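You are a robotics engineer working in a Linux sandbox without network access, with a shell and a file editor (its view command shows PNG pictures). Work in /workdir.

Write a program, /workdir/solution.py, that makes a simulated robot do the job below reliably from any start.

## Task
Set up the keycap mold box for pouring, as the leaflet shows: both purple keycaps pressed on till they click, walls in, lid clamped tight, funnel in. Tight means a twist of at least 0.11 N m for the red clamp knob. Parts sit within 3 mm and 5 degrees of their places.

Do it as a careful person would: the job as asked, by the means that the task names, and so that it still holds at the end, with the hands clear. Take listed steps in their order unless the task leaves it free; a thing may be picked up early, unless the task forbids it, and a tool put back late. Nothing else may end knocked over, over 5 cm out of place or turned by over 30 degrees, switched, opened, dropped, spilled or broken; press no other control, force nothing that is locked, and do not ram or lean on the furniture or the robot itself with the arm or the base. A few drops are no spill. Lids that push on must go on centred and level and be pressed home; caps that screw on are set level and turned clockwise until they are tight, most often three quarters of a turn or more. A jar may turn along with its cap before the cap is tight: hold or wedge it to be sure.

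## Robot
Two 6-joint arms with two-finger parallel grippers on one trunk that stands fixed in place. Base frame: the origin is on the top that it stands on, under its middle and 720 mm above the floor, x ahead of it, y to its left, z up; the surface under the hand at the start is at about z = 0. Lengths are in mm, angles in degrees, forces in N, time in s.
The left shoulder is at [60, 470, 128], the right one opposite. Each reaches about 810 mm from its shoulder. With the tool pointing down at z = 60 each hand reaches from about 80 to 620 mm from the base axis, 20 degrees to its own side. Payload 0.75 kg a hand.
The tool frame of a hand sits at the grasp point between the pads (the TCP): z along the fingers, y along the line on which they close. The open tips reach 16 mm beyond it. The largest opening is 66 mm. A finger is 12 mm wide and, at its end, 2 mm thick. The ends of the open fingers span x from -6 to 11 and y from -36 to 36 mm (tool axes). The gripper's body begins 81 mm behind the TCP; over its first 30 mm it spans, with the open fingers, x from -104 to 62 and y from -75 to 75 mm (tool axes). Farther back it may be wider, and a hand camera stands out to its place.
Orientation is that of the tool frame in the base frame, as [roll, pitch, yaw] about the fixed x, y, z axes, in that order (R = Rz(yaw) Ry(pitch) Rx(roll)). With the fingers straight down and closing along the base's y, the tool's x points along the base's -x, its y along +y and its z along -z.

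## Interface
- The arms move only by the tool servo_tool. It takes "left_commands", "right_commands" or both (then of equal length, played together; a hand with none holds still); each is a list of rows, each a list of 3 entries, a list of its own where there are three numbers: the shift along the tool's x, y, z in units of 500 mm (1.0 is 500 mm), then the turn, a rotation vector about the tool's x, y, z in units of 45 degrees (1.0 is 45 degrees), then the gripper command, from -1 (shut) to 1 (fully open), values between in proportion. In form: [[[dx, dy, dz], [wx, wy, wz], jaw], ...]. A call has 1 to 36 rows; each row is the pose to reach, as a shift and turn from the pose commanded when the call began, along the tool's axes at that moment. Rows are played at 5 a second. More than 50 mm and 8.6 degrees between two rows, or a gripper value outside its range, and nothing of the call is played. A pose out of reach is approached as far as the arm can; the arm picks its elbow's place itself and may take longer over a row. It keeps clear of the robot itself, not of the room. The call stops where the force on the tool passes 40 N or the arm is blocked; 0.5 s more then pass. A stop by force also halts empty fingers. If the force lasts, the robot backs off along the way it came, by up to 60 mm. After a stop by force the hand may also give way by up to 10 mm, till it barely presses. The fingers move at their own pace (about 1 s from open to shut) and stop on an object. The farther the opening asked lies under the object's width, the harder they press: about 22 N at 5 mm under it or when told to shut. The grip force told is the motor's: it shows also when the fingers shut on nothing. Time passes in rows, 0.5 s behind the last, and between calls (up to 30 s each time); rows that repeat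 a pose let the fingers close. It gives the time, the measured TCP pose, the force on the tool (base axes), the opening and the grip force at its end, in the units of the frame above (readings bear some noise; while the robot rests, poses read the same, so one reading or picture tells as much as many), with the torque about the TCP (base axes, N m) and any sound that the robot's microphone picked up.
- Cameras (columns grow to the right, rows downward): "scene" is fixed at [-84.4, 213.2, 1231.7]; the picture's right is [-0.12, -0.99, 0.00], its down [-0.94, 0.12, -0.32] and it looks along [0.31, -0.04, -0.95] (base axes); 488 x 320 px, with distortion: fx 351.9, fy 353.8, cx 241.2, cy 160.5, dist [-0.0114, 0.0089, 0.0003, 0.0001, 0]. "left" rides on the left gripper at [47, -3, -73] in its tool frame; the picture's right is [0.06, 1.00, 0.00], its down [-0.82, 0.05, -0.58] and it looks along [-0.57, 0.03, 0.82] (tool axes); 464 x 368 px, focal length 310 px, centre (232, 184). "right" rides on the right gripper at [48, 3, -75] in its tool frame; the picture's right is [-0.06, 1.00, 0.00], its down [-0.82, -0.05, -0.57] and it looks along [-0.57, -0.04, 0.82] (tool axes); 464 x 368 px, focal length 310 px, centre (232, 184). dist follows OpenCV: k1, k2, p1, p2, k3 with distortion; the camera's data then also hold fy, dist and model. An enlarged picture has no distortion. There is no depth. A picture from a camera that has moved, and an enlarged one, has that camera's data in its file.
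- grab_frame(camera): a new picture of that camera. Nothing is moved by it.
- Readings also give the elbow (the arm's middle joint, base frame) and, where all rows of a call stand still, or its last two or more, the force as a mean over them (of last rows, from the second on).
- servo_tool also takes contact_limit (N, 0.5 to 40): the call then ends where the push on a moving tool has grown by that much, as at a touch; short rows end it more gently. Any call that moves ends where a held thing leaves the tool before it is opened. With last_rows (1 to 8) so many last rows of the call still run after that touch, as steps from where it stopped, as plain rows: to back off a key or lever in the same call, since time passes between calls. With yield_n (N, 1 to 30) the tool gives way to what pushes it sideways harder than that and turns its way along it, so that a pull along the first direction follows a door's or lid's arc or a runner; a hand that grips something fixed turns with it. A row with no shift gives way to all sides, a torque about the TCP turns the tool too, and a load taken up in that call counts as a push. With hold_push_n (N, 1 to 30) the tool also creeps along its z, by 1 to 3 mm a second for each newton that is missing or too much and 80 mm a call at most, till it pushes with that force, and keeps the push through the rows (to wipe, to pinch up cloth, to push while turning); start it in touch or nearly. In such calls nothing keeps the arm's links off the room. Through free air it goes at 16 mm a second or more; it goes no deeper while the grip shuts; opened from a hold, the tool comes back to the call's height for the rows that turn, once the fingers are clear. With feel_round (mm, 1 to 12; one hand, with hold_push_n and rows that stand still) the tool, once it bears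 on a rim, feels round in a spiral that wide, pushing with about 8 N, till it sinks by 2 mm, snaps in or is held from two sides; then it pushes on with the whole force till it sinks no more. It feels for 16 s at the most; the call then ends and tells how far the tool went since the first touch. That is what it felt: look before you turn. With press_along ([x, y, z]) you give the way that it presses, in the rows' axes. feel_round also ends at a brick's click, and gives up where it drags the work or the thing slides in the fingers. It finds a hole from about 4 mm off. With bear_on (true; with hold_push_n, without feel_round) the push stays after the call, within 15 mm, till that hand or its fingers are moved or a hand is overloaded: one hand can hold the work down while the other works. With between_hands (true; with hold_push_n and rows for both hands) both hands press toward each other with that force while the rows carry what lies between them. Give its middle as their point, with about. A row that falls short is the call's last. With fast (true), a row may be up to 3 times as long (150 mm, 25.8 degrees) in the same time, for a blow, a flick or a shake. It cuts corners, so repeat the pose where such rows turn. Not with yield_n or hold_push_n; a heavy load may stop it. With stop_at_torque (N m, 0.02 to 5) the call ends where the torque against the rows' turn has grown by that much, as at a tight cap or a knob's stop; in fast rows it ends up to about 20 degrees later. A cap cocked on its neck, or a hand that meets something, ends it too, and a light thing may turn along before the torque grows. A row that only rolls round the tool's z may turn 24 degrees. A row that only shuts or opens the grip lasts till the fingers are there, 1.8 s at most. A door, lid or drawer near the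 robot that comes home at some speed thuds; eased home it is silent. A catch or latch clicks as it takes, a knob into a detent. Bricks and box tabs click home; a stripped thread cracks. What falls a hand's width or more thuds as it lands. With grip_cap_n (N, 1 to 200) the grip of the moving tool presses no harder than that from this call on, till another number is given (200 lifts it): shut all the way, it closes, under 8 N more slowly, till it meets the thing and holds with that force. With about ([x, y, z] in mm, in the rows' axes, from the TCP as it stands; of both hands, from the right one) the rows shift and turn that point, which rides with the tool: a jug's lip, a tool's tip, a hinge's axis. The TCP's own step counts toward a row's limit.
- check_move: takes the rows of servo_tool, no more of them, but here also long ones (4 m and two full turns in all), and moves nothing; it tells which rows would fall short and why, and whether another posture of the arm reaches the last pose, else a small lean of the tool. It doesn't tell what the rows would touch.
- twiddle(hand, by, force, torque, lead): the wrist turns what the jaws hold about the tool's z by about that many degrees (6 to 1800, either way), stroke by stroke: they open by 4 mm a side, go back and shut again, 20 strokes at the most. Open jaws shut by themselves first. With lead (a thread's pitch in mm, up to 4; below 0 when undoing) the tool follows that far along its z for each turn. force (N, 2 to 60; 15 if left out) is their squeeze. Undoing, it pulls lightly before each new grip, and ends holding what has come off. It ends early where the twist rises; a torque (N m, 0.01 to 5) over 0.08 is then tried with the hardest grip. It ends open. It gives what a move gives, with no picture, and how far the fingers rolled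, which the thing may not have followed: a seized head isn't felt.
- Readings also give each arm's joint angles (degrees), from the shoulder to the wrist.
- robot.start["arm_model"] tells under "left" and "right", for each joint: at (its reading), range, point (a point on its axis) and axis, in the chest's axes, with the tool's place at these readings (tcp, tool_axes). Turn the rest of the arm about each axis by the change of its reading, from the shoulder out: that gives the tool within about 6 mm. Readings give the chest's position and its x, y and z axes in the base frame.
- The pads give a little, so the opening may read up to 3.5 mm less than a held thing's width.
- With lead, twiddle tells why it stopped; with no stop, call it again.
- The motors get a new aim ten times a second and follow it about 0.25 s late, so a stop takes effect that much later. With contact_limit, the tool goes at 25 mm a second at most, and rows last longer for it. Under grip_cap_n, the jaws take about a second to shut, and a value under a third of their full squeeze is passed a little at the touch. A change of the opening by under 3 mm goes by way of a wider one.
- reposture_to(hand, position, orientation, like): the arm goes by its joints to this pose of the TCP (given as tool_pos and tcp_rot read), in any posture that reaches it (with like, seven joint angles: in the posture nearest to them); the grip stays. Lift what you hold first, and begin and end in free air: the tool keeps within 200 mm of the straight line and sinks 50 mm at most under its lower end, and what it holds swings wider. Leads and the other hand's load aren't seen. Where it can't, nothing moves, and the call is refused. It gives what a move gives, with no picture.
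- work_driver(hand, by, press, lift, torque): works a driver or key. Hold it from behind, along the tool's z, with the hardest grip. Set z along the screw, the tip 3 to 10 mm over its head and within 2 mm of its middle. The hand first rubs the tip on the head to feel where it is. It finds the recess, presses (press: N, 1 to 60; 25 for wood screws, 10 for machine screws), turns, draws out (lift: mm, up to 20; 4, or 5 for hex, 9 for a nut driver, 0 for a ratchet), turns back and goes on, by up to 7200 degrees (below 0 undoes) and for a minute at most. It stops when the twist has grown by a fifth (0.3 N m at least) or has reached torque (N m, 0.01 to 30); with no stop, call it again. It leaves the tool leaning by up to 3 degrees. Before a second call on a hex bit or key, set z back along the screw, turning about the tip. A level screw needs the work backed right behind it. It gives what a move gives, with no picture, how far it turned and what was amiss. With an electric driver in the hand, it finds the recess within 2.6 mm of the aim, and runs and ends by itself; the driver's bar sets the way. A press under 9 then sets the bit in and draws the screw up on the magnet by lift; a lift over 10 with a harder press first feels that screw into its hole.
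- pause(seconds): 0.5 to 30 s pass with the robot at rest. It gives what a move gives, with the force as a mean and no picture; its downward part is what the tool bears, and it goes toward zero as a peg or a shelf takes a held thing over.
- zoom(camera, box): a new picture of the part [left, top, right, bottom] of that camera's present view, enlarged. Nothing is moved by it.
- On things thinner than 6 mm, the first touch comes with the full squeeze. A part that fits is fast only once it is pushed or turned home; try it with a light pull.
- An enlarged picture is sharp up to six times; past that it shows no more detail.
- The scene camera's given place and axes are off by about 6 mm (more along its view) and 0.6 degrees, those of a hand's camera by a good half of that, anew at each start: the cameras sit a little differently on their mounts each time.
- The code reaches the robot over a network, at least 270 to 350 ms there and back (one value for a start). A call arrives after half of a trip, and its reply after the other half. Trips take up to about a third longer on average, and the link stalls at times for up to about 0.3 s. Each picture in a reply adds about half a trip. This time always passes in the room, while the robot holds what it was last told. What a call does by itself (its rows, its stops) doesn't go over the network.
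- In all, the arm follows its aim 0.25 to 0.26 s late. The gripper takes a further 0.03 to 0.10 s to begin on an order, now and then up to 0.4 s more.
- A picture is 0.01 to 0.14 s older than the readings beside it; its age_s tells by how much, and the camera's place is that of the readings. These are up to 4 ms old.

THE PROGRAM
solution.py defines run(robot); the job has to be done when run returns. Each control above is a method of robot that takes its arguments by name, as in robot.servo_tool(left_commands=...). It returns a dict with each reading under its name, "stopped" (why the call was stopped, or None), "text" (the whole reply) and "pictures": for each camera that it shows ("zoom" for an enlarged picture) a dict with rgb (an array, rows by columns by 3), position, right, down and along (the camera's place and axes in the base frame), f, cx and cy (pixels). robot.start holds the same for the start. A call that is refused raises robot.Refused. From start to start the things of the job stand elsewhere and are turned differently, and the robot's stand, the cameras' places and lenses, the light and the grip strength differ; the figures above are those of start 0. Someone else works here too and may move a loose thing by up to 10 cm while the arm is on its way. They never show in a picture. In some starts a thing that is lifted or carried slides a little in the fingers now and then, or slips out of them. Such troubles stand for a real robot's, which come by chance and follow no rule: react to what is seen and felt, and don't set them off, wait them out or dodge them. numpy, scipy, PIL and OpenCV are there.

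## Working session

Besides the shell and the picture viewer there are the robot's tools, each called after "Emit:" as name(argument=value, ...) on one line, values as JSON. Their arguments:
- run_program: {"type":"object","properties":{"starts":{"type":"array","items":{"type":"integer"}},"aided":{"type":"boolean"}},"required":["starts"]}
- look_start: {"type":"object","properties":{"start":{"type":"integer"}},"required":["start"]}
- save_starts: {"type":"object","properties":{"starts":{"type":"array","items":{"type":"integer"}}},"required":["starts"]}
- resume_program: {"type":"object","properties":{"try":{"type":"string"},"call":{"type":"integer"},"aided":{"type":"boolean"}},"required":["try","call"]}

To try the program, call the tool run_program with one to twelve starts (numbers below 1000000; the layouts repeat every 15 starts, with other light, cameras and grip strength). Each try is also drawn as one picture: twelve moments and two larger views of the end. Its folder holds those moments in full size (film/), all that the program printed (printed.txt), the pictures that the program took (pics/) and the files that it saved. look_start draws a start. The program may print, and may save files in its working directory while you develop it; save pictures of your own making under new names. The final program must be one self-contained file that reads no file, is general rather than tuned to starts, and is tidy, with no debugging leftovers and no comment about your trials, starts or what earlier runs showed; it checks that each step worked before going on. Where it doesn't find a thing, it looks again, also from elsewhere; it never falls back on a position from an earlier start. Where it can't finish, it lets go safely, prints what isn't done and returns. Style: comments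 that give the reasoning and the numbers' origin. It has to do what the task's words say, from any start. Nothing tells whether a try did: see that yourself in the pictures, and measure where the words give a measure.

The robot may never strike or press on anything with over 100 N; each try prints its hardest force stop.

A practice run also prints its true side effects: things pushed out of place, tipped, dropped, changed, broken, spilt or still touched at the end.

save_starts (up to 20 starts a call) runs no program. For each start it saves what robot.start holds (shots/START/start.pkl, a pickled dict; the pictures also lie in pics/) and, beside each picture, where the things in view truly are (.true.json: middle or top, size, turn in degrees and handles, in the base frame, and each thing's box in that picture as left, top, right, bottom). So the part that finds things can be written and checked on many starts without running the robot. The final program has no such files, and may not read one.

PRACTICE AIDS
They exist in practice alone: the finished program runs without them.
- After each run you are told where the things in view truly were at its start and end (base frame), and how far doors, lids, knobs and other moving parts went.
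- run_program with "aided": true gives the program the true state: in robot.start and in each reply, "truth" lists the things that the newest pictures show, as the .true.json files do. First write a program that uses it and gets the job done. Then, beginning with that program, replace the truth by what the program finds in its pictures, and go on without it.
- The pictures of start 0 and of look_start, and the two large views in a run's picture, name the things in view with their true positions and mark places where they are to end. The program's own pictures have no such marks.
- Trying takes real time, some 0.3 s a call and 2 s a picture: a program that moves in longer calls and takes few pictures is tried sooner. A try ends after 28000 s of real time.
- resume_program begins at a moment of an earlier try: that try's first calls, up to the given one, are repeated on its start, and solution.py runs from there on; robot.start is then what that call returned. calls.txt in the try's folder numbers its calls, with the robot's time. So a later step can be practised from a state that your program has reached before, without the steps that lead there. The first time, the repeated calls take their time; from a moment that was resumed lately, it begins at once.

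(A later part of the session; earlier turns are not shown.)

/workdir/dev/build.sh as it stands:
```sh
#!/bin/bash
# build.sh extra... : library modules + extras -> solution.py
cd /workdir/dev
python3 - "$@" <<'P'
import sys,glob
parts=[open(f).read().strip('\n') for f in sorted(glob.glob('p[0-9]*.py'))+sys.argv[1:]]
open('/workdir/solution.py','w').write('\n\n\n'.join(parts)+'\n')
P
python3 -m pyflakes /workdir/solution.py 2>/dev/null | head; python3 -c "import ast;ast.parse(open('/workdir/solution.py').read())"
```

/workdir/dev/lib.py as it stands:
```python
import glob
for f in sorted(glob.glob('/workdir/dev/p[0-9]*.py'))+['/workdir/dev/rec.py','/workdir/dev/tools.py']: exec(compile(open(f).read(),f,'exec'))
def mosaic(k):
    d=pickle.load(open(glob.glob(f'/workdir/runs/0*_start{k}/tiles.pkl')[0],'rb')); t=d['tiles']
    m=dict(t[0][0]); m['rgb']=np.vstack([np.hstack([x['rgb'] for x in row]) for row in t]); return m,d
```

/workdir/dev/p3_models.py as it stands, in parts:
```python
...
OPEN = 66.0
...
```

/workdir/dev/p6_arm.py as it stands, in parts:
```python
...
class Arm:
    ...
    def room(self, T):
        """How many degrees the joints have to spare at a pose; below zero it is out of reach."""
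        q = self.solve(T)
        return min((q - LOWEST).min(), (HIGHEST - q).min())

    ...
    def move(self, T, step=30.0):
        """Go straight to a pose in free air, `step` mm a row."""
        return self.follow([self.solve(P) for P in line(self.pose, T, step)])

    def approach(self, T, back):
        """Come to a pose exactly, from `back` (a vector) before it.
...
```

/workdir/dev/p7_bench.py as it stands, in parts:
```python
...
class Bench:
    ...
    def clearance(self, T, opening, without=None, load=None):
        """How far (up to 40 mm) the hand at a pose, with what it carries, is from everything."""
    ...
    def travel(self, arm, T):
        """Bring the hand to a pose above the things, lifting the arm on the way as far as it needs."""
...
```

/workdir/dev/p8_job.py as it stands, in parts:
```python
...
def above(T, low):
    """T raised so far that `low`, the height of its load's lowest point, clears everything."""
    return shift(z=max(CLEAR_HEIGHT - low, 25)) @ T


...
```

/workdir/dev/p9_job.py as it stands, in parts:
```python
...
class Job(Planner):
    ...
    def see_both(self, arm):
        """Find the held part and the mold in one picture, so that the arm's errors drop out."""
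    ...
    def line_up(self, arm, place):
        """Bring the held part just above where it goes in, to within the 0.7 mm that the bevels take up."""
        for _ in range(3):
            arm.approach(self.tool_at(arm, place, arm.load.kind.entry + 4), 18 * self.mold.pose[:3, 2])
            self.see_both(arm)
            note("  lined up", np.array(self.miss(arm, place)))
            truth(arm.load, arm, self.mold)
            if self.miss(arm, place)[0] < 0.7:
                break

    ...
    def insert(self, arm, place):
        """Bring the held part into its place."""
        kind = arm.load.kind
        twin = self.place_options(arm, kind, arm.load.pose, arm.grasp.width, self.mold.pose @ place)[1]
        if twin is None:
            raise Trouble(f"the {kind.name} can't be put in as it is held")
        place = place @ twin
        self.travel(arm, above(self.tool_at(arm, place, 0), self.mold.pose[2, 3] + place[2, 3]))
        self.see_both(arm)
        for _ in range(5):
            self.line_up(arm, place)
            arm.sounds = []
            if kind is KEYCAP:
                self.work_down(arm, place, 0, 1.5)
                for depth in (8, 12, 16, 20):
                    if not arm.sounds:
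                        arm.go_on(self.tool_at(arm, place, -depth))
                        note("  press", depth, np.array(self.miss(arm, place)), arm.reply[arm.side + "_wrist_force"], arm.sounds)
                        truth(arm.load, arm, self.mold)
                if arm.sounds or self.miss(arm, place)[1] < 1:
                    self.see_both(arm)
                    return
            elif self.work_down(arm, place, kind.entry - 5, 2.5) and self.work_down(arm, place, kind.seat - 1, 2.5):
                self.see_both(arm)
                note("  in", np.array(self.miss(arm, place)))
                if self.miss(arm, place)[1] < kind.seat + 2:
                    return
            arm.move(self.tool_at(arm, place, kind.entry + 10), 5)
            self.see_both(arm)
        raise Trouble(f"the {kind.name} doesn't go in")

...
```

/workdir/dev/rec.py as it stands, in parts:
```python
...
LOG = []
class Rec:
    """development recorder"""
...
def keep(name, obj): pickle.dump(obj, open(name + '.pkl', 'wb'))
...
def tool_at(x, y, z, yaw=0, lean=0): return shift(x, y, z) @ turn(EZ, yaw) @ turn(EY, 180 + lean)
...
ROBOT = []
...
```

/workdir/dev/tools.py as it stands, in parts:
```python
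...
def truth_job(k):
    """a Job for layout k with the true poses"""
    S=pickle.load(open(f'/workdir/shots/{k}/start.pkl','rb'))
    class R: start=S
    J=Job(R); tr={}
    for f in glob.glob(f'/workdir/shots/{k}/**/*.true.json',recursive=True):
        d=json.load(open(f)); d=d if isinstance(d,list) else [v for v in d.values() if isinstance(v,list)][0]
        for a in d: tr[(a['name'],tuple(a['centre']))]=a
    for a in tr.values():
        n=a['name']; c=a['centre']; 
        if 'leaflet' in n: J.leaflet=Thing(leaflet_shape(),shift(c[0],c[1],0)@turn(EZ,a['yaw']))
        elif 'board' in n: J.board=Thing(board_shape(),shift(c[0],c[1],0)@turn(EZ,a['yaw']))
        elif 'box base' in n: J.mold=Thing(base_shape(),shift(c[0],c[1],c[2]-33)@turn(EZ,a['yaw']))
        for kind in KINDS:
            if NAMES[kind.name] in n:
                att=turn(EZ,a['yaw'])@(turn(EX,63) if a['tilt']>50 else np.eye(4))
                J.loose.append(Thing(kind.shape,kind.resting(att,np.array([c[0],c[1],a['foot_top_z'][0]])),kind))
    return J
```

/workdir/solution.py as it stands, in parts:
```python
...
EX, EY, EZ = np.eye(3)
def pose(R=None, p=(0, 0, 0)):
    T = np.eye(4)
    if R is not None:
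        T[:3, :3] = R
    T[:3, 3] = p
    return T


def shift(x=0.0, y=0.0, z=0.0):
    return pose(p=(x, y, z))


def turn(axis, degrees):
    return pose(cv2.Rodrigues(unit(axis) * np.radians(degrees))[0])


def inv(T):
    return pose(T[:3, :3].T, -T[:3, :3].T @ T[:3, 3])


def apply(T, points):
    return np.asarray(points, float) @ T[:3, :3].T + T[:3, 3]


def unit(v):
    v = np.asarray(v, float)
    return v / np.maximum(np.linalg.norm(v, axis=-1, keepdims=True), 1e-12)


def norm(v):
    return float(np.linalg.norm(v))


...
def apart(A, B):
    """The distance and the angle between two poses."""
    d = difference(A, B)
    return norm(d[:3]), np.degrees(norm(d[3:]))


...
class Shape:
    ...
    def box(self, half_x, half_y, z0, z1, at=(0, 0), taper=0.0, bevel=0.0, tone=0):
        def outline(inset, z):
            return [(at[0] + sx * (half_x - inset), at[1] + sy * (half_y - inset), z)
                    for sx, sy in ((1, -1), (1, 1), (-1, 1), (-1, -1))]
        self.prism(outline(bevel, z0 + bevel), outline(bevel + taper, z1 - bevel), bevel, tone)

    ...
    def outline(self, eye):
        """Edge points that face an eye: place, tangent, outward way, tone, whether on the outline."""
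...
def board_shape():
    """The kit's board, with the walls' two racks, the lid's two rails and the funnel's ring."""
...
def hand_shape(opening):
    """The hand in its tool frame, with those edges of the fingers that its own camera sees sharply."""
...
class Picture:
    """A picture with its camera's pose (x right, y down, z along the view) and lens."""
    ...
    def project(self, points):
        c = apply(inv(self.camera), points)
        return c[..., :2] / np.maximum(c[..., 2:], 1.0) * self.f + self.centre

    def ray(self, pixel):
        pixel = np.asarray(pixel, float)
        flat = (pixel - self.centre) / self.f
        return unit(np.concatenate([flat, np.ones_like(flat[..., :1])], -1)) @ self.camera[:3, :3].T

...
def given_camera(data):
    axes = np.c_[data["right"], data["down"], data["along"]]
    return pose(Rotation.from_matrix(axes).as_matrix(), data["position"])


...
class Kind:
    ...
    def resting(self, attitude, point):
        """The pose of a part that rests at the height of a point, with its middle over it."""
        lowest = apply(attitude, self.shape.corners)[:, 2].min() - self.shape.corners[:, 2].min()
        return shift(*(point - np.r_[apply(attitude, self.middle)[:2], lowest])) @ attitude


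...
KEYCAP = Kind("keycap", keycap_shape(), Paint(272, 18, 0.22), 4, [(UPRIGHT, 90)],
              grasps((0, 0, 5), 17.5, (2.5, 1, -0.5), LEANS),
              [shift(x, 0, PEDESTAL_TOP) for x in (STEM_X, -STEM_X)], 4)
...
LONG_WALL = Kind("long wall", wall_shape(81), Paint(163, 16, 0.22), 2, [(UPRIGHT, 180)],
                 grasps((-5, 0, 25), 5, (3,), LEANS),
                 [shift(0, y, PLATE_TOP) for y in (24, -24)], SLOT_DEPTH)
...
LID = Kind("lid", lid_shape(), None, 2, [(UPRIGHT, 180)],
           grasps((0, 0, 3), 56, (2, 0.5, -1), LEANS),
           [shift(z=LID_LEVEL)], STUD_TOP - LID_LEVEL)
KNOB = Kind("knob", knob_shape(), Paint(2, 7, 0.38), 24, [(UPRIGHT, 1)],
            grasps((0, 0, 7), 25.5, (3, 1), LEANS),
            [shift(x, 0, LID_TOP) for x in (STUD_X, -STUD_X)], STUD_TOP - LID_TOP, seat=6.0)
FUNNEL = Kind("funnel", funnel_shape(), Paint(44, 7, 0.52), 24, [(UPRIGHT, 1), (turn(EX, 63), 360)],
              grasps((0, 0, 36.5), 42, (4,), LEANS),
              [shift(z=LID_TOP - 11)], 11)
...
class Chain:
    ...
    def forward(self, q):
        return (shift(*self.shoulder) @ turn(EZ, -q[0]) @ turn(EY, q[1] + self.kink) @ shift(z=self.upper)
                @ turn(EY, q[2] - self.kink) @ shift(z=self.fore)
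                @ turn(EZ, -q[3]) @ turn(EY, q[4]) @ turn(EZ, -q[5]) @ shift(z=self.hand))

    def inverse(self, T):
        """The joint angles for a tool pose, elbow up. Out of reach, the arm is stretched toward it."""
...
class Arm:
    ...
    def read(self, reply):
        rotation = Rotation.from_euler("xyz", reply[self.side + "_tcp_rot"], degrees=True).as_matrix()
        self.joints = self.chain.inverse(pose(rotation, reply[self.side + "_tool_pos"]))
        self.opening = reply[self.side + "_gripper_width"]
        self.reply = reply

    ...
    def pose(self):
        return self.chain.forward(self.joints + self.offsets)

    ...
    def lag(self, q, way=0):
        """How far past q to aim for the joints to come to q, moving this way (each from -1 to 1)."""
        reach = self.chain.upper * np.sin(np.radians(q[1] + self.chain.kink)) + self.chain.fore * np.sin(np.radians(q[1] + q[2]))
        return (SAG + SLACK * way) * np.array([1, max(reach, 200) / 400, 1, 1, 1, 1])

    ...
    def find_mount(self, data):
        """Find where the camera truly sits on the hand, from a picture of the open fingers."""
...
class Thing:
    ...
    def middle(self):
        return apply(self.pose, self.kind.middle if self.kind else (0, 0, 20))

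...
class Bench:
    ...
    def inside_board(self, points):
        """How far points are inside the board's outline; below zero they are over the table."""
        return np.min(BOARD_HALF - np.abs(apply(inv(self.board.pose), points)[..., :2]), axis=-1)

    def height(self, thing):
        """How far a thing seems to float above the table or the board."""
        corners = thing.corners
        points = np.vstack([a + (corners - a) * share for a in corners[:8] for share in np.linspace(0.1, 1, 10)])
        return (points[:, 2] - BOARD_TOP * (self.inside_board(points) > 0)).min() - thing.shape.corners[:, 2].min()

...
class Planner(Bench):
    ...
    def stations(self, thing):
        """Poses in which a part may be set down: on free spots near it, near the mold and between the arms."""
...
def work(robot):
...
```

```bash
cd /workdir/dev && cat >> rec.py <<'E'
def run(robot):
    robot = Rec(robot); ROBOT.append(robot)
    try: work(robot)
    finally: keep('log', LOG)
E
cat > mock.py <<'E'
"""Offline smoke test: python3 mock.py LAYOUT [drop=kindname:rest]. Crude kinematics and pictures, no physics."""
import sys,os
exec(open('/workdir/dev/lib.py').read())
COL={'keycap':(110,60,160),'long wall':(40,160,130),'short wall':(235,110,25),'lid':(240,240,240),'knob':(190,40,40),'funnel':(220,170,30)}
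def render(cam,f,cx,cy,w,h,items):
    P=Picture(dict(rgb=np.zeros((h,w,3),np.uint8),f=f,cx=cx,cy=cy),cam)
    rays=P.ray(np.dstack(np.meshgrid(np.arange(w),np.arange(h)))).astype(np.float32)
    depth=np.full((h,w),1e9,np.float32); im=np.full((h,w,3),190,np.float32); L=unit([.45,.25,.85])
    for shape,T,col in items:
        eye=apply(inv(T),P.eye)
        for j,(pl,hull) in enumerate(zip(shape.solids,shape.hulls)):
            px=P.project(apply(T,hull)); lo=np.clip(px.min(0)-1,0,(w,h)).astype(int); hi=np.clip(px.max(0)+2,0,(w,h)).astype(int)
            if (hi<=lo).any(): continue
            c=np.s_[lo[1]:hi[1],lo[0]:hi[0]]; rate=rays[c]@(pl[:,:3]@T[:3,:3].T).T.astype(np.float32); room=(pl[:,3]+(.6 if len(pl)==6 and (len(shape.solids)<3 or j==0) else 0)-pl[:,:3]@eye).astype(np.float32)
            t=room/np.where(abs(rate)<1e-9,1e-9,rate); en=np.where(rate<0,t,-1e9); k=en.argmax(2); en=en.max(2); m=(en>0)&(en<np.where(rate>=0,t,1e9).min(2))&(en<depth[c])
            depth[c][m]=en[m]; im[c][m]=np.array(col(j) if callable(col) else col)*(0.65+0.35*(pl[:,:3]@T[:3,:3].T@L)[k[m]])[:,None]
        for pl,rr in [(shape.outline(eye)[0],0)]:
            if shape is LEAF or shape in (LID.shape,KNOB.shape,FUNNEL.shape):
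                q=apply(T,pl); px=np.round(P.project(q)).astype(int); ok=np.all((px>=0)&(px<(w,h)),1); px,q=px[ok],q[ok]
                ok=np.linalg.norm(q-P.eye,axis=1)<depth[px[:,1],px[:,0]]+3
                for p in px[ok]: im[max(p[1]-1,0):p[1]+1,max(p[0]-1,0):p[0]+1]*=0.75
    return dict(rgb=np.clip(im,0,255).astype(np.uint8),f=f,cx=cx,cy=cy,position=cam[:3,3],right=cam[:3,0],down=cam[:3,1],along=cam[:3,2])
class Mock:
    class Refused(Exception): pass
    def __init__(s,k,drop=None):
        global LEAF
        s.W=W=truth_job(k); LEAF=W.leaflet.shape; s.start=dict(W.robot.start); s.A={a.side:a for a in W.arms}; s.drop=drop; s.turned=0; s.n=0
        for a in W.arms: a.find_mount(s.start['pictures'][a.side]); a.cmd=a.chain.forward(a.aim); a.held=None; a.opening=66.
        s.S=s.start['pictures']['scene']
    def items(s):
        W=s.W; it=[(W.board.shape,W.board.pose,(200,170,130)),(LEAF,W.leaflet.pose,(250,250,250)),(W.mold.shape,W.mold.pose,lambda j:(110,115,125) if j==0 else (200,200,200) if j in(1,11) else (25,25,25))]
        return it+[(t.shape,t.pose,COL[t.kind.name]) for t in W.loose]+[(hand_shape(round(a.opening)),a.pose,(30,30,30)) for a in W.arms]
    def shot(s,camera,box=None):
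        d=s.start['pictures'][camera]; h,w=d['rgb'].shape[:2]; f,cx,cy=d['f'],d['cx'],d['cy']
        if box is not None: z=w/(box[2]-box[0]); f,cx,cy=f*z,(cx-box[0])*z,(cy-box[1])*z
        a=s.A.get(camera); out=render(given_camera(d) if a is None else a.pose@a.mount,f,cx,cy,w,h,s.items())
        if a: G=a.pose@a.given_mount; out.update(position=G[:3,3],right=G[:3,0],down=G[:3,1],along=G[:3,2])
        return out
    def grab_frame(s,camera): return dict(pictures={camera:s.shot(camera)})
    def zoom(s,camera,box): return dict(pictures={'zoom':s.shot(camera,box)})
    def servo_tool(s,left_commands=None,right_commands=None,**o):
        a=s.A['left' if left_commands else 'right']; rows=left_commands or right_commands; assert 1<=len(rows)<=36; C0=a.cmd; prev=np.eye(4); text=''; stop=None; W=s.W
        for d,w,j in rows:
            D=pose(Rotation.from_rotvec(np.radians(np.array(w)*45)).as_matrix(),np.array(d)*500); dd,da=apart(D,prev); pure=dd<1e-6 and abs(w[0])+abs(w[1])<1e-9
            assert dd<=50 and da<=(24 if pure else 8.6) and -1<=j<=1,(dd,da); prev=D; a.cmd=C0@D; q=a.chain.inverse(a.cmd); q5=a.joints[5]
            a.joints=np.clip(a.joints,q-a.lag(q,1),q-a.lag(q,-1)); want=33*(j+1)
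            if a.held:
                t,H,wd=a.held; t.pose=a.pose@H; rel=apply(inv(W.mold.pose),t.middle); low=W.height(t)
                for pl in t.kind.places:
                    if norm((rel-apply(pl,t.kind.middle))[:2])<4:
                        low=(rel-apply(pl,t.kind.middle))[2]-max(t.kind.seat-getattr(t,'turned',0)/360,0)
                        if t.kind is KEYCAP and low<-3 and not hasattr(t,'c'): t.c=1; text='sound: a click'
                        if t.kind is KNOB and pure:
                            t.turned=getattr(t,'turned',0)+q5-a.joints[5]
                            if t.turned>2160: a.joints[5]+=t.turned-2160; t.turned=2160; stop='torque' if o else None
                if low<0: a.joints=a.chain.inverse(shift(z=-low)@a.pose); t.pose=a.pose@H
                if want>wd: a.held=None
                elif s.drop and s.drop[0] in t.kind.name and t.middle[2]>100:
                    spot=W.stations(t)[0].middle; t.pose=t.kind.resting(turn(EZ,40)@t.kind.rests[int(s.drop[1])].attitude,np.r_[spot[:2],7*(W.inside_board(spot)>0)]); s.drop=None; a.held=None; stop='the held thing left the tool'
            elif want<a.opening:
                for t in W.loose:
                    c=apply(inv(a.pose),t.corners); wd=np.ptp(c[:,1])+1
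                    if norm(t.middle-apply(a.pose,(3,0,13)))<t.kind.radius and abs(c[:,1].mean())<5 and want<wd<a.opening+2: a.held=t,shift(y=-(c[:,1].max()+c[:,1].min())/2)@inv(a.pose)@t.pose,wd
            a.opening=a.held[2]-1.3 if a.held else want
            if stop: a.cmd=a.chain.forward(a.joints+a.lag(a.joints)); break
        r=dict(stopped=stop,text=text)
        for b in W.arms: r.update({b.side+'_tool_pos':b.pose[:3,3],b.side+'_tcp_rot':Rotation.from_matrix(b.pose[:3,:3]).as_euler('xyz',degrees=True),b.side+'_gripper_width':b.opening,b.side+'_grip_force':30,b.side+'_wrist_force':[0,0,0],b.side+'_torque':[0,0,0]})
        return r
M=Mock(int(sys.argv[1]),sys.argv[2].split(':') if len(sys.argv)>2 else None)
d=f'/tmp/mock{sys.argv[1]}'; os.system(f'rm -rf {d}; mkdir {d}'); os.chdir(d)
import runpy; t0=time.time(); runpy.run_path('/workdir/solution.py')['run'](M); print('\ntime',round(time.time()-t0))
for t in M.W.loose: print(t.kind.name,apply(inv(M.W.mold.pose),t.middle).round(1),end=' ')
E
python3 - <<'E'
s=open('/workdir/dev/tools.py').read()
s=s.replace("np.array([c[0],c[1],a['foot_top_z'][0]])","np.array([c[0],c[1],a['foot_top_z'][0] if a['tilt']<50 else 7*(c[2]>18)])")
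s=s.replace("    return J\n","    if J.board is None: w=[t for t in J.loose if t.kind is LONG_WALL]; m=np.mean([t.middle for t in w],0); J.board=Thing(board_shape(),shift(m[0]-32.5,m[1]-230,0)@turn(EZ,-90))\n    return J\n")
open('/workdir/dev/tools.py','w').write(s)
E
./build.sh rec.py && OMP_NUM_THREADS=1 timeout 550 python3 mock.py 4 2>&1 | tail -12
```

```text
keycap True; keycap True; long wall True; long wall True; short wall True; short wall True; ! the mold isn't where it was; ! the lid isn't where it was; ! the lid isn't where it was; ! the lid isn't where it was; ! the mold isn't where it was; ! no grasp takes the knob to its place; ! no grasp takes the knob to its place; ! no grasp takes the knob to its place; ! no grasp takes the knob to its place; ! no grasp takes the knob to its place; ! no grasp takes the knob to its place; ! no grasp takes the knob to its place; ! the mold isn't where it was; ! the funnel isn't where it was; ! the funnel isn't where it was; ! the funnel isn't where it was; 
time 274
long wall [ -0.4 -24.1  31. ] short wall [43.1 -0.1 31. ] long wall [-0.7 23.1 31. ] short wall [-44.2   0.4  31. ] lid [81.1 47.5 57.8] funnel [ 82.2  44.8 100.5] keycap [14.8 -0.2 25.5] knob [150.3  41.8  89.8] keycap [-14.8   0.4  25.5] knob [158.4  43.7  -0. ] 
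```

```bash
cd /workdir/dev && python3 - <<'E'
def sub(f,a,b,n=1):
    s=open(f).read(); assert s.count(a)==n,(f,a,s.count(a)); open(f,'w').write(s.replace(a,b))
f='p9_job.py'
sub(f,'''        for _ in range(3):
            arm.approach(self.tool_at(arm, place, arm.load.kind.entry + 4), 18 * self.mold.pose[:3, 2])
            self.see_both(arm)
''','''        for _ in range(3):
            arm.approach(self.tool_at(arm, place, arm.load.kind.entry + 4), 18 * self.mold.pose[:3, 2])
            if arm.load.kind is not LID:
                self.see_both(arm)
''')
sub(f,'''        self.travel(arm, above(self.tool_at(arm, place, 0), self.mold.pose[2, 3] + place[2, 3]))
        self.see_both(arm)
        for _ in range(5):
            self.line_up(arm, place)
''','''        for _ in range(5):
            T = above(self.tool_at(arm, place, 0), self.mold.pose[2, 3] + place[2, 3])
            if kind is LID:     # it would hide the mold, so the look is taken from beside it
                T = max((T @ shift(y=y) for y in (65, -65)), key=lambda P: min(arm.room(P), self.clearance(P, OPEN, load=arm.load)))
            self.travel(arm, T)
            self.see_both(arm)
            self.line_up(arm, place)
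''')
sub(f,'''            arm.move(self.tool_at(arm, place, kind.entry + 10), 5)
            self.see_both(arm)
''','''            arm.move(self.tool_at(arm, place, kind.entry + 15), 5)
''')
E
./build.sh rec.py && OMP_NUM_THREADS=1 timeout 550 python3 mock.py 4 2>&1 | tail -12
```

```text
keycap True; keycap True; long wall True; long wall True; short wall True; short wall True; lid True; knob False; knob False; funnel True; 
time 117
long wall [ -0.4 -24.1  31. ] short wall [43.1 -0.1 31. ] long wall [-0.7 23.1 31. ] short wall [-44.2   0.4  31. ] lid [ 0.6  1.1 51. ] funnel [ 0.3  1.6 64. ] keycap [14.8 -0.2 25.5] knob [67.9  1.4 67. ] keycap [-14.8   0.4  25.5] knob [-67.2   1.9  67. ] 
```

Emit:
run_program(starts=[1,4,2], aided=true)

```text
start 1: the program ran to its end; ended at 1085 s after 571 calls; force stops 0; side effects: none; picture: runs/016_start1/film.png
truly, at the start (base frame, mm): mold box base middle [243.0, 150.0, 40.0], turned 82.0 degrees; long mold wall middle [332.0, 374.0, 24.0], turned -90.0 degrees; short mold wall middle [332.0, 282.0, 24.0], turned -90.0 degrees; long mold wall middle [277.0, 374.0, 24.0], turned -90.0 degrees; short mold wall middle [277.0, 282.0, 24.0], turned -90.0 degrees; white mold lid middle [312.0, -58.0, 18.0], turned -90.0 degrees; yellow pouring funnel middle [359.0, 99.0, 28.0], turned -73.0 degrees; purple master keycap middle [360.0, 344.0, 15.0], turned 130.0 degrees; red clamp knob middle [176.0, 26.0, 14.0], turned -153.0 degrees; purple master keycap middle [433.0, 190.0, 8.0], turned -163.0 degrees; red clamp knob middle [340.0, 217.0, 14.0], turned -128.0 degrees; folded purple t-shirt middle [321.0, -331.0, 31.0], turned -89.0 degrees; folded purple t-shirt middle [314.0, -326.0,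 10.0], turned -91.0 degrees; teal t-shirt middle [556.0, -339.0, 28.0]; leaflet middle [523.0, 465.0, 133.0], turned -89.0 degrees; orange t-shirt middle [308.0, 619.0, 28.0]
truly, at the end (base frame, mm): mold box base middle [266.0, 147.0, 40.0], turned 63.0 degrees; long mold wall middle [245.0, 158.0, 38.0], turned -117.0 degrees; white mold lid middle [267.0, 147.0, 58.0], turned -118.0 degrees; yellow pouring funnel middle [266.0, 147.0, 70.0], turned -125.0 degrees; purple master keycap middle [361.0, 342.0, 15.0], turned 130.0 degrees; red clamp knob middle [297.0, 207.0, 68.0], turned -156.0 degrees; red clamp knob middle [235.0, 86.0, 67.0], turned 20.0 degrees; orange t-shirt middle [308.0, 619.0, 28.0]; folded purple t-shirt middle [321.0, -331.0, 31.0], turned -89.0 degrees; leaflet middle [523.0, 465.0, 133.0], turned -89.0 degrees; folded purple t-shirt middle [314.0, -326.0, 10.0], turned -91.0 degrees
keycap False; ! no grasp takes the keycap to its place; ! no grasp takes the keycap to its place; ! no grasp takes the keycap to its place; ! no grasp takes the keycap to its place; long wall True; long wall True; short wall True; short wall True; lid True; knob True; knob False; funnel False;

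start 4: the program ran to its end; ended at 1039 s after 595 calls; force stops 0; side effects: none; picture: runs/016_start4/film.png
truly, at the start (base frame, mm): mold box base middle [307.0, 119.0, 40.0], turned 6.0 degrees; long mold wall middle [335.0, 370.0, 24.0], turned -90.0 degrees; short mold wall middle [335.0, 278.0, 24.0], turned -90.0 degrees; long mold wall middle [280.0, 370.0, 24.0], turned -90.0 degrees; short mold wall middle [280.0, 278.0, 24.0], turned -90.0 degrees; white mold lid middle [315.0, -63.0, 18.0], turned -90.0 degrees; yellow pouring funnel middle [151.0, 148.0, 21.0], turned -165.0 degrees; purple master keycap middle [91.0, 279.0, 8.0], turned -53.0 degrees; red clamp knob middle [167.0, -133.0, 14.0], turned 115.0 degrees; purple master keycap middle [363.0, 225.0, 15.0], turned 83.0 degrees; red clamp knob middle [460.0, 179.0, 7.0], turned -177.0 degrees; folded purple t-shirt middle [321.0, -331.0, 31.0], turned -89.0 degrees; folded purple t-shirt middle [314.0, -326.0, 10.0], turned -91.0 degrees; teal t-shirt middle [556.0, -339.0, 28.0]; mold box kit board middle [275.0, 140.0, 11.0], turned -90.0 degrees; leaflet middle [549.0, 447.0, 133.0], turned -88.0 degrees
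truly, at the end (base frame, mm): 
keycap True; keycap True; long wall True; ! the long wall isn't where it was; long wall True; short wall True; short wall True; ! the lid doesn't go in; ! no grasp takes the lid to its place; ! no grasp takes the lid to its place; ! no grasp takes the lid to its place; ! the mold isn't where it was; ! the mold isn't where it was; ! the knob isn't where it was; ! the knob isn't where it was; ! the knob isn't where it was; ! the knob isn't where it was; ! the knob isn't where it was; ! the knob isn't where it was; ! the mold isn't where it was; funnel False;

start 2: the program ran to its end; ended at 1275 s after 648 calls; force stops 0; side effects: none; picture: runs/016_start2/film.png
truly, at the start (base frame, mm): mold box base middle [275.0, 140.0, 40.0], turned -90.0 degrees; long mold wall middle [335.0, 370.0, 24.0], turned -90.0 degrees; short mold wall middle [335.0, 278.0, 24.0], turned -90.0 degrees; long mold wall middle [280.0, 370.0, 24.0], turned -90.0 degrees; short mold wall middle [280.0, 278.0, 24.0], turned -90.0 degrees; white mold lid middle [315.0, -63.0, 18.0], turned -90.0 degrees; yellow pouring funnel middle [116.0, 79.0, 14.0], turned -75.0 degrees; red clamp knob middle [233.0, 256.0, 14.0], turned -43.0 degrees; purple master keycap middle [467.0, 204.0, 8.0], turned -54.0 degrees; red clamp knob middle [400.0, 177.0, 7.0], turned -163.0 degrees; folded purple t-shirt middle [321.0, -331.0, 31.0], turned -89.0 degrees; folded purple t-shirt middle [314.0, -326.0, 10.0], turned -91.0 degrees; teal t-shirt middle [556.0, -339.0, 28.0]; leaflet middle [525.0, 540.0, 133.0], turned -90.0 degrees; orange t-shirt middle [308.0, 619.0, 28.0]; mold box kit board middle [275.0, 140.0, 11.0], turned -90.0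 degrees
truly, at the end (base frame, mm): mold box base middle [276.0, 135.0, 40.0], turned -91.0 degrees; long mold wall middle [276.0, 120.0, 38.0], turned 89.0 degrees; short mold wall middle [275.0, 91.0, 57.0], turned -1.0 degrees; long mold wall middle [252.0, 135.0, 38.0], turned -91.0 degrees; short mold wall middle [277.0, 178.0, 38.0], turned -1.0 degrees; white mold lid middle [212.0, 133.0, 18.0], turned -92.0 degrees; yellow pouring funnel middle [116.0, 79.0, 14.0], turned -75.0 degrees; red clamp knob middle [278.0, 203.0, 74.0], turned -9.0 degrees; purple master keycap middle [277.0, 150.0, 34.0], turned -91.0 degrees; red clamp knob middle [277.0, 203.0, 88.0], turned 150.0 degrees; orange t-shirt middle [308.0, 619.0, 28.0]; leaflet middle [525.0, 540.0, 133.0], turned -90.0 degrees; folded purple t-shirt middle [321.0, -331.0, 31.0], turned -89.0 degrees; folded purple t-shirt middle [314.0, -326.0, 10.0], turned -91.0 degrees
keycap True; ! no keycap is to be seen; ! no keycap is to be seen; ! no keycap is to be seen; ! no keycap is to be seen; ! the long wall doesn't go in; long wall True; ! the long wall isn't where it was; ! the long wall isn't where it was; ! the long wall isn't where it was; ! the long wall isn't where it was; short wall True; ! the short wall doesn't go in; ! no grasp takes the short wall to its place; ! no grasp takes the short wall to its place; ! no grasp takes the short wall to its place; ! the mold isn't where it was; ! no grasp takes the lid to its place; ! no grasp takes the lid to its place; ! no grasp takes the lid to its place; ! the mold isn't where it was; ! the mold isn't where it was; ! the knob isn't where it was; ! the knob isn't where it was; ! the knob isn't where it was; ! the knob isn't where it was; ! the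 knob isn't where it was; ! the knob isn't where it was; ! no grasp takes the funnel to its place; ! no grasp takes the funnel to its place; ! no grasp takes the funnel to its place; ! no grasp takes the funnel to its place;
```

```bash
cd /workdir && cut -c1-170 runs/016_start1/notes.txt | sed 's/np.float64//g' | awk '/===== long wall/{c++} c==0 || p {print} /===== knob/{k++; if(k==1)p=1; else p=0}' | grep -v "^[0-9]* *v0" | head -150
```

```text
21 calibrated right 215 False 38 6 0.74 [-0.    0.07  0.02  0.01 -0.73  3.05] [313.3  -59.38  15.7 ] 0.05
35 calibrated left 215 True 48 6 1.07 [ 0.   -0.1   0.57 -0.68  0.1   2.41] [240.76 151.21   6.56] 0.44
35 ===== keycap
38   free 0.87 189 [ 0.01  0.06 -1.04  0.41 -0.57  0.07] tilt 3.46 z -0.45
38   level 0 0.79 [ 0.1   0.06 -0.65  3.12  1.58  0.01] z -0.06
42   free 0.99 215 [-0.37  0.11 -2.99 -0.19  0.7  -0.04] tilt 0.72 z -3.06
42   level 0 0.79 [-0.2   0.18 -0.87 -0.01  0.05  0.13] z -0.93
42 pick keycap left 1.5 lean 11.28 tilt 0.72 height -3.16 [-0.15  0.17 -2.92 -0.19  0.7  -0.04] station False
42     TRUE [433.0, 190.0, 8.0] -163.0 0 est-true [-3.13  2.07 -3.16]
47   at [ 0.27 -0.12  0.84  0.13 -0.08  0.25]
48   grip 16.6 32.5 [ 0.37 -1.92  1.02 -0.15 -0.15 -0.01]
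51   in hand 0.89 204 [ 0.69  0.08  0.29 -0.02 -0.2  -1.14]
53   in hand 0.85 204 [-0.3  -0.07  0.6  -0.12  0.27 -0.06]
53   mold 0.85 773 [-0.08 -0.29  0.24 -0.38 -0.34 -0.04]
59   in hand 0.91 185 [ 0.02  0.04 -0.19 -1.59 -0.75 -1.07]
59   mold 0.79 691 [-0.4   0.15 -0.1   0.2  -0.15  0.04]
59   lined up [0.85 8.31]
59     TRUE rel [16.12  0.25 36.  ] yaw -180.0 tilt 0 base [243.0, 150.0, 40.0] 82.0 0 est rel [15.78  0.41 33.8 ]
65   in hand 0.95 187 [ 0.02 -0.03 -0.04 -0.19 -0.17  0.2 ]
65   mold 0.76 630 [-0.29 -0.21 -0.12  0.05  0.35  0.  ]
65   lined up [0.47 7.82]
65     TRUE rel [15.13  0.11 35.  ] yaw -181.0 tilt 2 base [243.0, 150.0, 40.0] 82.0 0 est rel [14.63  0.24 33.31]
66   down 0 0 [ 0.85 -1.75] [-1.1, 1.1, 16.1] ['heard: snap']
66     TRUE rel [15.13  0.11 26.  ] yaw -181.0 tilt 3 base [243.0, 150.0, 40.0] 82.0 0 est rel [14.85 -0.78 23.75]
67   in hand 0.91 188 [ 0.13  0.03 -0.29 -0.14  0.17 -0.04]
67   mold 0.76 644 [ 0.16 -0.08  0.01  0.05  0.05 -0.01]
73   after 0.86 0.79 248 [ 0.34  0.57 -3.34  0.05 -0.29  0.27]
73 ===== keycap
75   free 0.91 232 [ 0.23 -0.14  0.25 -2.75 -2.41  0.57] tilt 2.96 z 0.58
75   level 7.0 0.69 [ 1.04  1.42  6.51 -0.69 -0.29 -0.89] z 6.84
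75 TROUBLE no grasp takes the keycap to its place
75 TROUBLE no grasp takes the keycap to its place
75 TROUBLE no grasp takes the keycap to its place
75 TROUBLE no grasp takes the keycap to its place
289   free 0.97 259 [-0.61  0.14  1.75  0.1  -0.69 -0.03] tilt 7.14 z 6.3
289   level 7.0 0.91 [ -1.78   0.15   2.39   5.2    4.93 -88.9 ] z 6.93
293   free 0.59 254 [-0.02 -0.48  0.51 -2.67 -5.69 -1.03] tilt 6.33 z 7.44
293   level 7.0 0.54 [ -0.75   0.02   0.1   -0.02   0.07 -19.73] z 7.03
293 pick knob left 0.2 lean 0.02 tilt 0.02 height 0.02 [-0.82 -0.21  0.09 -0.02  0.07 -4.72] station False
293     TRUE [176.0, 25.0, 14.0] -153.0 0 est-true [-0.88  0.96  0.03]
298   at [-0.   -1.8  -0.57 -0.3  -0.03 -0.07]
299   grip 24.8 32.9 [-0.89 -1.7  -0.66 -0.26 -0.17 -0.37]
302   in hand 0.5 236 [-0.62  0.02  0.1   0.28  0.52 -0.  ]
304   in hand 0.67 234 [-1.29  0.03  1.47  0.28 -1.05  0.  ]
304   mold 0.93 753 [ 0.11 -0.57  0.87  0.2   0.51  0.41]
310   in hand 0.72 236 [-0.42 -0.04  0.52  0.27 -0.77  0.  ]
310   mold 0.92 597 [ 0.07  0.07  0.4  -0.12 -0.01  0.08]
310   lined up [ 1.4  14.83]
310     TRUE rel [67.6   0.41 81.  ] yaw 97.0 tilt 1 base [244.0, 149.0, 40.0] 82.0 0 est rel [66.83 -0.57 75.83]
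316   in hand 0.76 238 [-0.17 -0.08  0.19  0.1  -0.6  -0.  ]
316   mold 0.91 600 [-0.16 -0.1   0.11 -0.   -0.13 -0.  ]
316   lined up [ 1.32 15.62]
316     TRUE rel [67.32  2.39 82.  ] yaw 97.0 tilt 2 base [244.0, 149.0, 40.0] 82.0 0 est rel [67.09  0.94 76.62]
322   in hand 0.74 238 [-0.05  0.03 -0.02  0.1  -0.4   0.  ]
322   mold 0.92 591 [ 0.21 -0.12  0.06  0.06  0.03 -0.07]
322   lined up [ 0.41 16.35]
322     TRUE rel [68.45  1.54 82.  ] yaw 98.0 tilt 3 base [244.0, 149.0, 40.0] 82.0 0 est rel [67.7  -0.2  77.35]
323   down 7.0 0 [1.05 2.6 ] [0.1, -1.9, 5.0] []
323     TRUE rel [67.6   0.41 69.  ] yaw 98.0 tilt 3 base [244.0, 149.0, 40.0] 82.0 0 est rel [67.79 -1.01 63.6 ]
324   down 5.0 0 [0.52 0.51] [1.1, -2.4, 7.5] []
324     TRUE rel [67.74 -0.58 67.  ] yaw 97.0 tilt 0 base [243.0, 149.0, 40.0] 82.0 0 est rel [68.04 -0.53 61.51]
325   in hand 0.7 238 [ 0.15  0.06 -0.35  0.1  -0.64 -0.  ]
325   mold 0.91 528 [-0.39  0.41 -0.31 -0.16 -0.02  0.3 ]
325   in [1.32 1.36]
336   stroke 0 23.7 [0.12, 0.15, 0.02]
336     TRUE rel [67.74 -0.58 67.  ] yaw 97.0 tilt 0 base [243.0, 149.0, 40.0] 82.0 0 est rel [69.23  0.83 63.91]
338   turned 319.37 [-0.13, -0.12, 0.07] []
338     TRUE rel [67.6   0.41 66.  ] yaw -221.0 tilt 0 base [243.0, 149.0, 40.0] 82.0 0 est rel [69.19  1.23 63.52]
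343   stroke 1 23.6 [0.0, 0.05, 0.05]
343     TRUE rel [68.59  0.55 66.  ] yaw -222.0 tilt 0 base [243.0, 149.0, 40.0] 82.0 0 est rel [69.71  1.23 63.22]
345   turned 638.88 [-0.08, -0.13, 0.1] []
345     TRUE rel [67.74 -0.58 65.  ] yaw -183.0 tilt 0 base [243.0, 150.0, 40.0] 82.0 0 est rel [69.99  0.67 62.23]
350   stroke 2 24.1 [0.02, 0.08, 0.0]
350     TRUE rel [67.74 -0.58 65.  ] yaw -183.0 tilt 0 base [243.0, 150.0, 40.0] 82.0 0 est rel [70.2   0.8  61.84]
352   turned 958.87 [0.36, 0.03, -0.01] []
352     TRUE rel [67.74 -0.58 64.  ] yaw -146.0 tilt 0 base [243.0, 150.0, 40.0] 82.0 0 est rel [70.2   0.72 61.04]
357   stroke 3 23.9 [0.13, 0.04, 0.05]
357     TRUE rel [67.74 -0.58 64.  ] yaw -147.0 tilt 0 base [243.0, 150.0, 40.0] 82.0 0 est rel [70.21  0.71 60.74]
359   turned 1278.58 [0.05, -0.14, -0.01] []
359     TRUE rel [67.6   0.41 63.  ] yaw -109.0 tilt 0 base [243.0, 150.0, 40.0] 82.0 0 est rel [69.97  0.99 60.14]
364   stroke 4 24.3 [-0.2, -0.07, -0.01]
364     TRUE rel [67.6   0.41 63.  ] yaw -109.0 tilt 0 base [243.0, 150.0, 40.0] 82.0 0 est rel [70.19  1.11 59.55]
366   turned 1598.3 [-0.18, -0.25, 0.11] []
366     TRUE rel [67.6   0.41 62.  ] yaw -71.0 tilt 0 base [243.0, 150.0, 40.0] 82.0 0 est rel [69.98  1.   59.15]
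371   stroke 5 24.4 [-0.17, -0.03, 0.03]
371     TRUE rel [67.6   0.41 62.  ] yaw -72.0 tilt 0 base [243.0, 150.0, 40.0] 82.0 0 est rel [69.97  1.35 59.15]
373   turned 1918.44 [-0.21, -0.19, 0.05] []
373     TRUE rel [68.47  0.35 61.  ] yaw -35.0 tilt 0 base [243.0, 150.0, 40.0] 83.0 0 est rel [70.18  1.15 58.05]
378   stroke 6 24.8 [-0.15, 0.05, -0.01]
378     TRUE rel [68.47  0.35 61.  ] yaw -35.0 tilt 0 base [243.0, 150.0, 40.0] 83.0 0 est rel [70.01  1.54 58.05]
380 STOP stopped in row 3 (left hand): the torque grew by the amount asked; the commanded pose is now the measured one
380   turned 2105.56 [-0.26, -0.16, -0.29] []
380     TRUE rel [67.74  0.6  61.  ] yaw -216.0 tilt 0 base [243.0, 150.0, 40.0] 81.0 0 est rel [70.77  0.3  57.66]
382   more -30.52 -27.38 [0.4, 0.06, 0.09] []
382     TRUE rel [67.74  0.6  61.  ] yaw -216.0 tilt 0 base [243.0, 150.0, 40.0] 81.0 0 est rel [70.74  0.3  57.65]
384   more -33.52 -29.05 [-0.06, -0.11, 0.4] []
384     TRUE rel [67.74  0.6  61.  ] yaw -216.0 tilt 0 base [243.0, 150.0, 40.0] 81.0 0 est rel [70.63  0.24 57.64]
386   more -36.52 -32.32 [-0.06, -0.15, 0.35] []
386     TRUE rel [67.74  0.6  61.  ] yaw -217.0 tilt 0 base [243.0, 150.0, 40.0] 81.0 0 est rel [70.62  0.23 57.64]
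388   more -39.52 -35.75 [-0.19, -0.27, 0.3] []
388     TRUE rel [67.74  0.6  61.  ] yaw -218.0 tilt 0 base [243.0, 150.0, 40.0] 81.0 0 est rel [70.74  0.15 57.65]
390   more -42.52 -38.65 [-0.11, -0.24, 0.3] []
390     TRUE rel [67.74  0.6  61.  ] yaw -218.0 tilt 0 base [243.0, 150.0, 40.0] 81.0 0 est rel [70.75  0.16 57.65]
392   more -45.52 -42.29 [-0.1, 0.03, 0.14] []
392     TRUE rel [67.74  0.6  61.  ] yaw -218.0 tilt 0 base [243.0, 150.0, 40.0] 81.0 0 est rel [70.97  0.07 57.65]
394   more -48.52 -45.2 [-0.1, -0.06, 0.16] []
394     TRUE rel [67.74  0.6  61.  ] yaw -218.0 tilt 0 base [243.0, 150.0, 40.0] 81.0 0 est rel [71.54 -0.15 57.66]
396   more -51.52 -48.37 [0.25, -0.09, 0.16] []
396     TRUE rel [67.74  0.6  61.  ] yaw -218.0 tilt 0 base [243.0, 150.0, 40.0] 81.0 0 est rel [71.5  -0.13 57.56]
398   more -54.52 -50.84 [0.21, 0.03, 0.22] []
398     TRUE rel [67.74  0.6  61.  ] yaw -219.0 tilt 0 base [243.0, 150.0, 40.0] 81.0 0 est rel [71.29 -0.14 57.55]
400   more -57.52 -52.78 [0.0, 0.06, 0.4] []
400     TRUE rel [67.74  0.6  61.  ] yaw -219.0 tilt 0 base [243.0, 150.0, 40.0] 81.0 0 est rel [71.22 -0.21 57.56]
406   after 0.89 0.86 228 [ 0.05  0.65 -1.86 -0.47  0.48  0.  ]
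406 ===== knob
```

```bash
cd /workdir && cat > dev/n.sh <<'E'
#!/bin/bash
# n.sh run from to [grep -v pattern]
awk -v a=$2 -v b=$3 '$1>=a && $1<=b' /workdir/runs/$1*/notes.txt | sed 's/np.float64//g; s/  */ /g; s/\[ /[/g; s/ \]/]/g' | grep -Ev "${4:-^$}" | cut -c1-150
E
chmod +x dev/n.sh; dev/n.sh 016_start1 470 571 "v0|stroke|in hand" | grep -v TRUE | head -50;  dev/n.sh 016_start1 470 540 | grep TRUE | cut -c1-90 | awk 'NR%2==0' | tail -14; echo; dev/n.sh 016_start2 73 175 "v0|free|level"
```

```text
471 turned 958.29 [-0.04, -0.16, 0.07] []
478 turned 1277.86 [0.2, -0.1, 0.03] []
485 turned 1597.33 [0.32, -0.04, 0.05] []
492 turned 1916.47 [0.24, -0.1, 0.07] []
499 turned 2234.18 [0.41, -0.07, 0.29] []
505 STOP stopped in row 8 (left hand): the torque grew by the amount asked; the commanded pose is now the measured one
505 turned 2289.46 [0.22, 0.28, -0.05] []
507 more 101.59 102.91 [-0.02, -0.02, 0.07] []
509 more 98.59 99.92 [-0.32, -0.2, 0.08] []
511 more 95.59 98.04 [-0.01, -0.17, 0.3] []
513 more 92.59 94.57 [-0.08, -0.14, 0.18] []
515 more 89.59 92.04 [0.02, 0.13, 0.22] []
517 more 86.59 89.09 [-0.23, -0.13, 0.26] []
519 more 83.59 86.27 [0.11, -0.12, 0.28] []
521 more 80.59 83.48 [0.18, -0.01, 0.31] []
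523 more 77.59 80.46 [0.27, 0.03, 0.34] []
525 more 74.59 77.04 [-0.31, 0.0, 0.3] []
531 after 0.46 0.32 263 [1.76 0.87 6.64 -0.66 1.44 -0.]
531 ===== funnel
533 free 0.92 345 [-0.39 0.17 0.26 0.23 0.53 -0.] tilt 2.14 z 6.22
533 level 7.0 0.88 [0.79 -0.4 1. 0.32 -1.62 64.92] z 6.95
537 free 0.99 345 [-0.19 -0.24 -0.39 -0.1 0.64 -0.03] tilt 0.66 z 6.56
537 level 7.0 0.99 [0.03 -0.1 0.03 0.02 0.06 36.93] z 6.98
537 pick funnel left 0.2 lean 0.07 tilt 0.07 height -0.02 [0.24 0.25 0.03 -0. 0.06 6.93] station False
542 at [-0.26 -0.36 0.49 0.15 0.19 0.11]
543 grip 40.5 32.7 [0.23 -0.56 0.08 -0.02 0.05 0.21]
548 mold 0.75 1083 [23.74 -3.53 -1.25 -1. -1.3 -18.58]
554 mold 0.87 599 [-0.02 -0.16 0.39 -0.13 0.06 -0.21]
554 lined up [0.22 14.41]
555 down 6 0 [1.09 0.6] [1.7, -1.3, 3.8] []
556 down -1.0 0 [1.07 -2.52] [0.5, 0.1, 11.5] []
557 mold 0.84 597 [0.15 -0.01 -0.45 -0.05 -0.01 -0.07]
557 in [0.95 -2.38]
563 after 0.88 0.66 345 [0.06 -0.25 -2.67 0.56 -0.76 -0.]
476 TRUE rel [-67.6 0.77 64.] yaw -158.0 tilt 0 base [240.0, 149.0, 40.0] 83.0 0 est rel [
483 TRUE rel [-67.46 -1.4 63.] yaw -120.0 tilt 0 base [239.0, 149.0, 40.0] 82.0 0 est rel 
490 TRUE rel [-67.46 -1.4 62.] yaw -81.0 tilt 0 base [239.0, 149.0, 40.0] 82.0 0 est rel [
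497 TRUE rel [-67.46 -1.4 61.] yaw -41.0 tilt 0 base [239.0, 149.0, 40.0] 82.0 0 est rel [
504 TRUE rel [-67.48 -0.22 61.] yaw 2.0 tilt 0 base [238.0, 149.0, 40.0] 83.0 0 est rel [-
507 TRUE rel [-67.74 0.58 60.] yaw -38.0 tilt 0 base [239.0, 149.0, 40.0] 82.0 0 est rel [
511 TRUE rel [-67.74 0.58 60.] yaw -43.0 tilt 0 base [239.0, 149.0, 40.0] 82.0 0 est rel [
515 TRUE rel [-68.88 -0.68 60.] yaw -43.0 tilt 0 base [247.0, 151.0, 40.0] 76.0 0 est rel 
519 TRUE rel [-68.62 -0.36 60.] yaw -43.0 tilt 0 base [255.0, 151.0, 41.0] 71.0 0 est rel 
523 TRUE rel [-67.12 -0.4 60.] yaw -43.0 tilt 0 base [263.0, 147.0, 40.0] 65.0 0 est rel [
537 TRUE [360.0, 97.0, 28.0] -73.0 0 est-true [-1.89 1.75 -0.02]

80 TROUBLE no keycap is to be seen
90 TROUBLE no keycap is to be seen
100 TROUBLE no keycap is to be seen
110 TROUBLE no keycap is to be seen
110 ===== long wall
116 pick long wall left 0.8 lean 0.47 tilt 0.47 height -0.2 [-1.73 0.34 4.74 4.92 2.34 1.59] station False
116 TRUE [335.0, 370.0, 24.0] -90.0 0 est-true [4.52 -0.71 -0.18]
121 at [-0.63 -0.38 0.55 0.18 0.06 0.04]
122 grip 3.8 31.8 [-0.54 -0.49 -0.94 0.26 -0.24 0.14]
125 in hand 0.99 162 [-4.82 0.51 2.69 -0.54 0.65 -0.28]
127 in hand 0.99 162 [-0.32 0.21 0.66 -0.22 -1.13 0.09]
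127 mold 0.84 711 [0.26 0.07 0.23 -0. -0.23 -0.04]
133 in hand 0.78 266 [0.04 -0.37 -0.02 0.71 -0. -0.12]
133 mold 0.81 659 [0.08 -0.1 -0.02 0.01 -0.01 0.11]
133 lined up [1.16 36.69]
133 TRUE rel [-4. -25. 72.] yaw 0.0 tilt 0 base [275.0, 140.0, 40.0] -90.0 0 est rel [0.25 24.84 67.69]
139 in hand 0.76 264 [-0.03 -0.08 0.05 0.13 0.01 0.01]
139 mold 0.79 661 [0.02 0.02 0.01 0.06 0.07 -0.02]
139 lined up [0.64 37.11]
139 TRUE rel [-5. -24. 72.] yaw 0.0 tilt 1 base [275.0, 140.0, 40.0] -90.0 0 est rel [0.67 23.98 68.11]
140 down 28.0 0 [0.94 27.35] [1.1, -1.9, 10.4] []
140 TRUE rel [-4. -24. 62.] yaw 0.0 tilt 2 base [275.0, 140.0, 40.0] -90.0 0 est rel [-0.76 24.2 58.35]
141 down -1.0 0 [7.52 12.25] [-2.6, 3.8, 31.1] []
141 TRUE rel [-2. -24. 49.] yaw 0.0 tilt 22 base [275.0, 140.0, 40.0] -90.0 0 est rel [-6.88 24.13 43.24]
142 down -1.0 1.5 [7.9 9.07] [-3.0, 2.4, 26.3] []
142 TRUE rel [-2. -24. 46.] yaw 0.0 tilt 26 base [275.0, 140.0, 40.0] -90.0 0 est rel [-7.22 23.96 40.05]
143 down -1.0 3 [8.02 8.97] [-2.9, 1.8, 26.8] []
143 TRUE rel [-2. -23. 46.] yaw 0.0 tilt 26 base [275.0, 140.0, 40.0] -90.0 0 est rel [-7.32 23.76 39.95]
146 in hand 0.45 242 [-3.51 1.67 8.56 -1.33 3.99 3.75]
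146 mold 0.81 624 [0.17 -0.17 0.33 0.04 -0.2 -0.13]
152 in hand 0.68 329 [7.36 0.78 2.75 -0.48 14.25 -1.92]
152 mold 0.83 739 [-0.04 -0.02 -0.09 -0.03 0.18 0.25]
152 lined up [9.2 33.62]
152 TRUE rel [-14. -25. 82.] yaw 3.0 tilt 25 base [275.0, 140.0, 40.0] -90.0 0 est rel [3.71 23.02 64.11]
158 in hand 0.75 331 [0.06 -0.03 -0.06 0.08 0.4 -0.12]
158 mold 0.79 754 [-0.09 -0.39 -0.31 -0.13 0.11 -0.16]
158 lined up [0.98 37.81]
158 TRUE rel [-15. -25. 84.] yaw 2.0 tilt 10 base [275.0, 140.0, 40.0] -90.0 0 est rel [0.19 23.25 68.81]
164 in hand 0.74 331 [0.09 -0.02 -0.14 0.04 0.24 -0.05]
164 mold 0.79 757 [-0.09 0.05 -0.12 -0.09 0.06 -0.06]
164 lined up [0.2 37.04]
164 TRUE rel [-15. -26. 82.] yaw 1.0 tilt 10 base [275.0, 140.0, 40.0] -90.0 0 est rel [-0.05 24.16 68.04]
165 down 28.0 0 [1.76 23.79] [1.4, -1.4, 4.4] []
165 TRUE rel [-14. -27. 69.] yaw 1.0 tilt 9 base [275.0, 140.0, 40.0] -90.0 0 est rel [-1.18 25.28 54.79]
166 down -1.0 0 [10.15 3.91] [1.4, -5.2, 11.8] []
166 TRUE rel [-8. -25. 50.] yaw 1.0 tilt 32 base [275.0, 140.0, 40.0] -90.0 0 est rel [-9.66 23.61 34.9]
167 down -1.0 1.5 [10.24 3.59] [1.1, -6.4, 12.2] []
167 TRUE rel [-8. -26. 49.] yaw 1.0 tilt 32 base [275.0, 140.0, 40.0] -90.0 0 est rel [-9.76 24.09 34.58]
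168 down -1.0 3 [9.86 3.43] [3.7, -6.6, 12.9] []
168 TRUE rel [-9. -26. 49.] yaw 1.0 tilt 33 base [275.0, 140.0, 40.0] -90.0 0 est rel [-9.4 24.11 34.42]
171 in hand 0.26 329 [0.71 0.43 -0.24 -0.66 0.18 0.78]
171 mold 0.8 761 [0.32 0.41 -0.08 0.05 0.01 -0.05]
```

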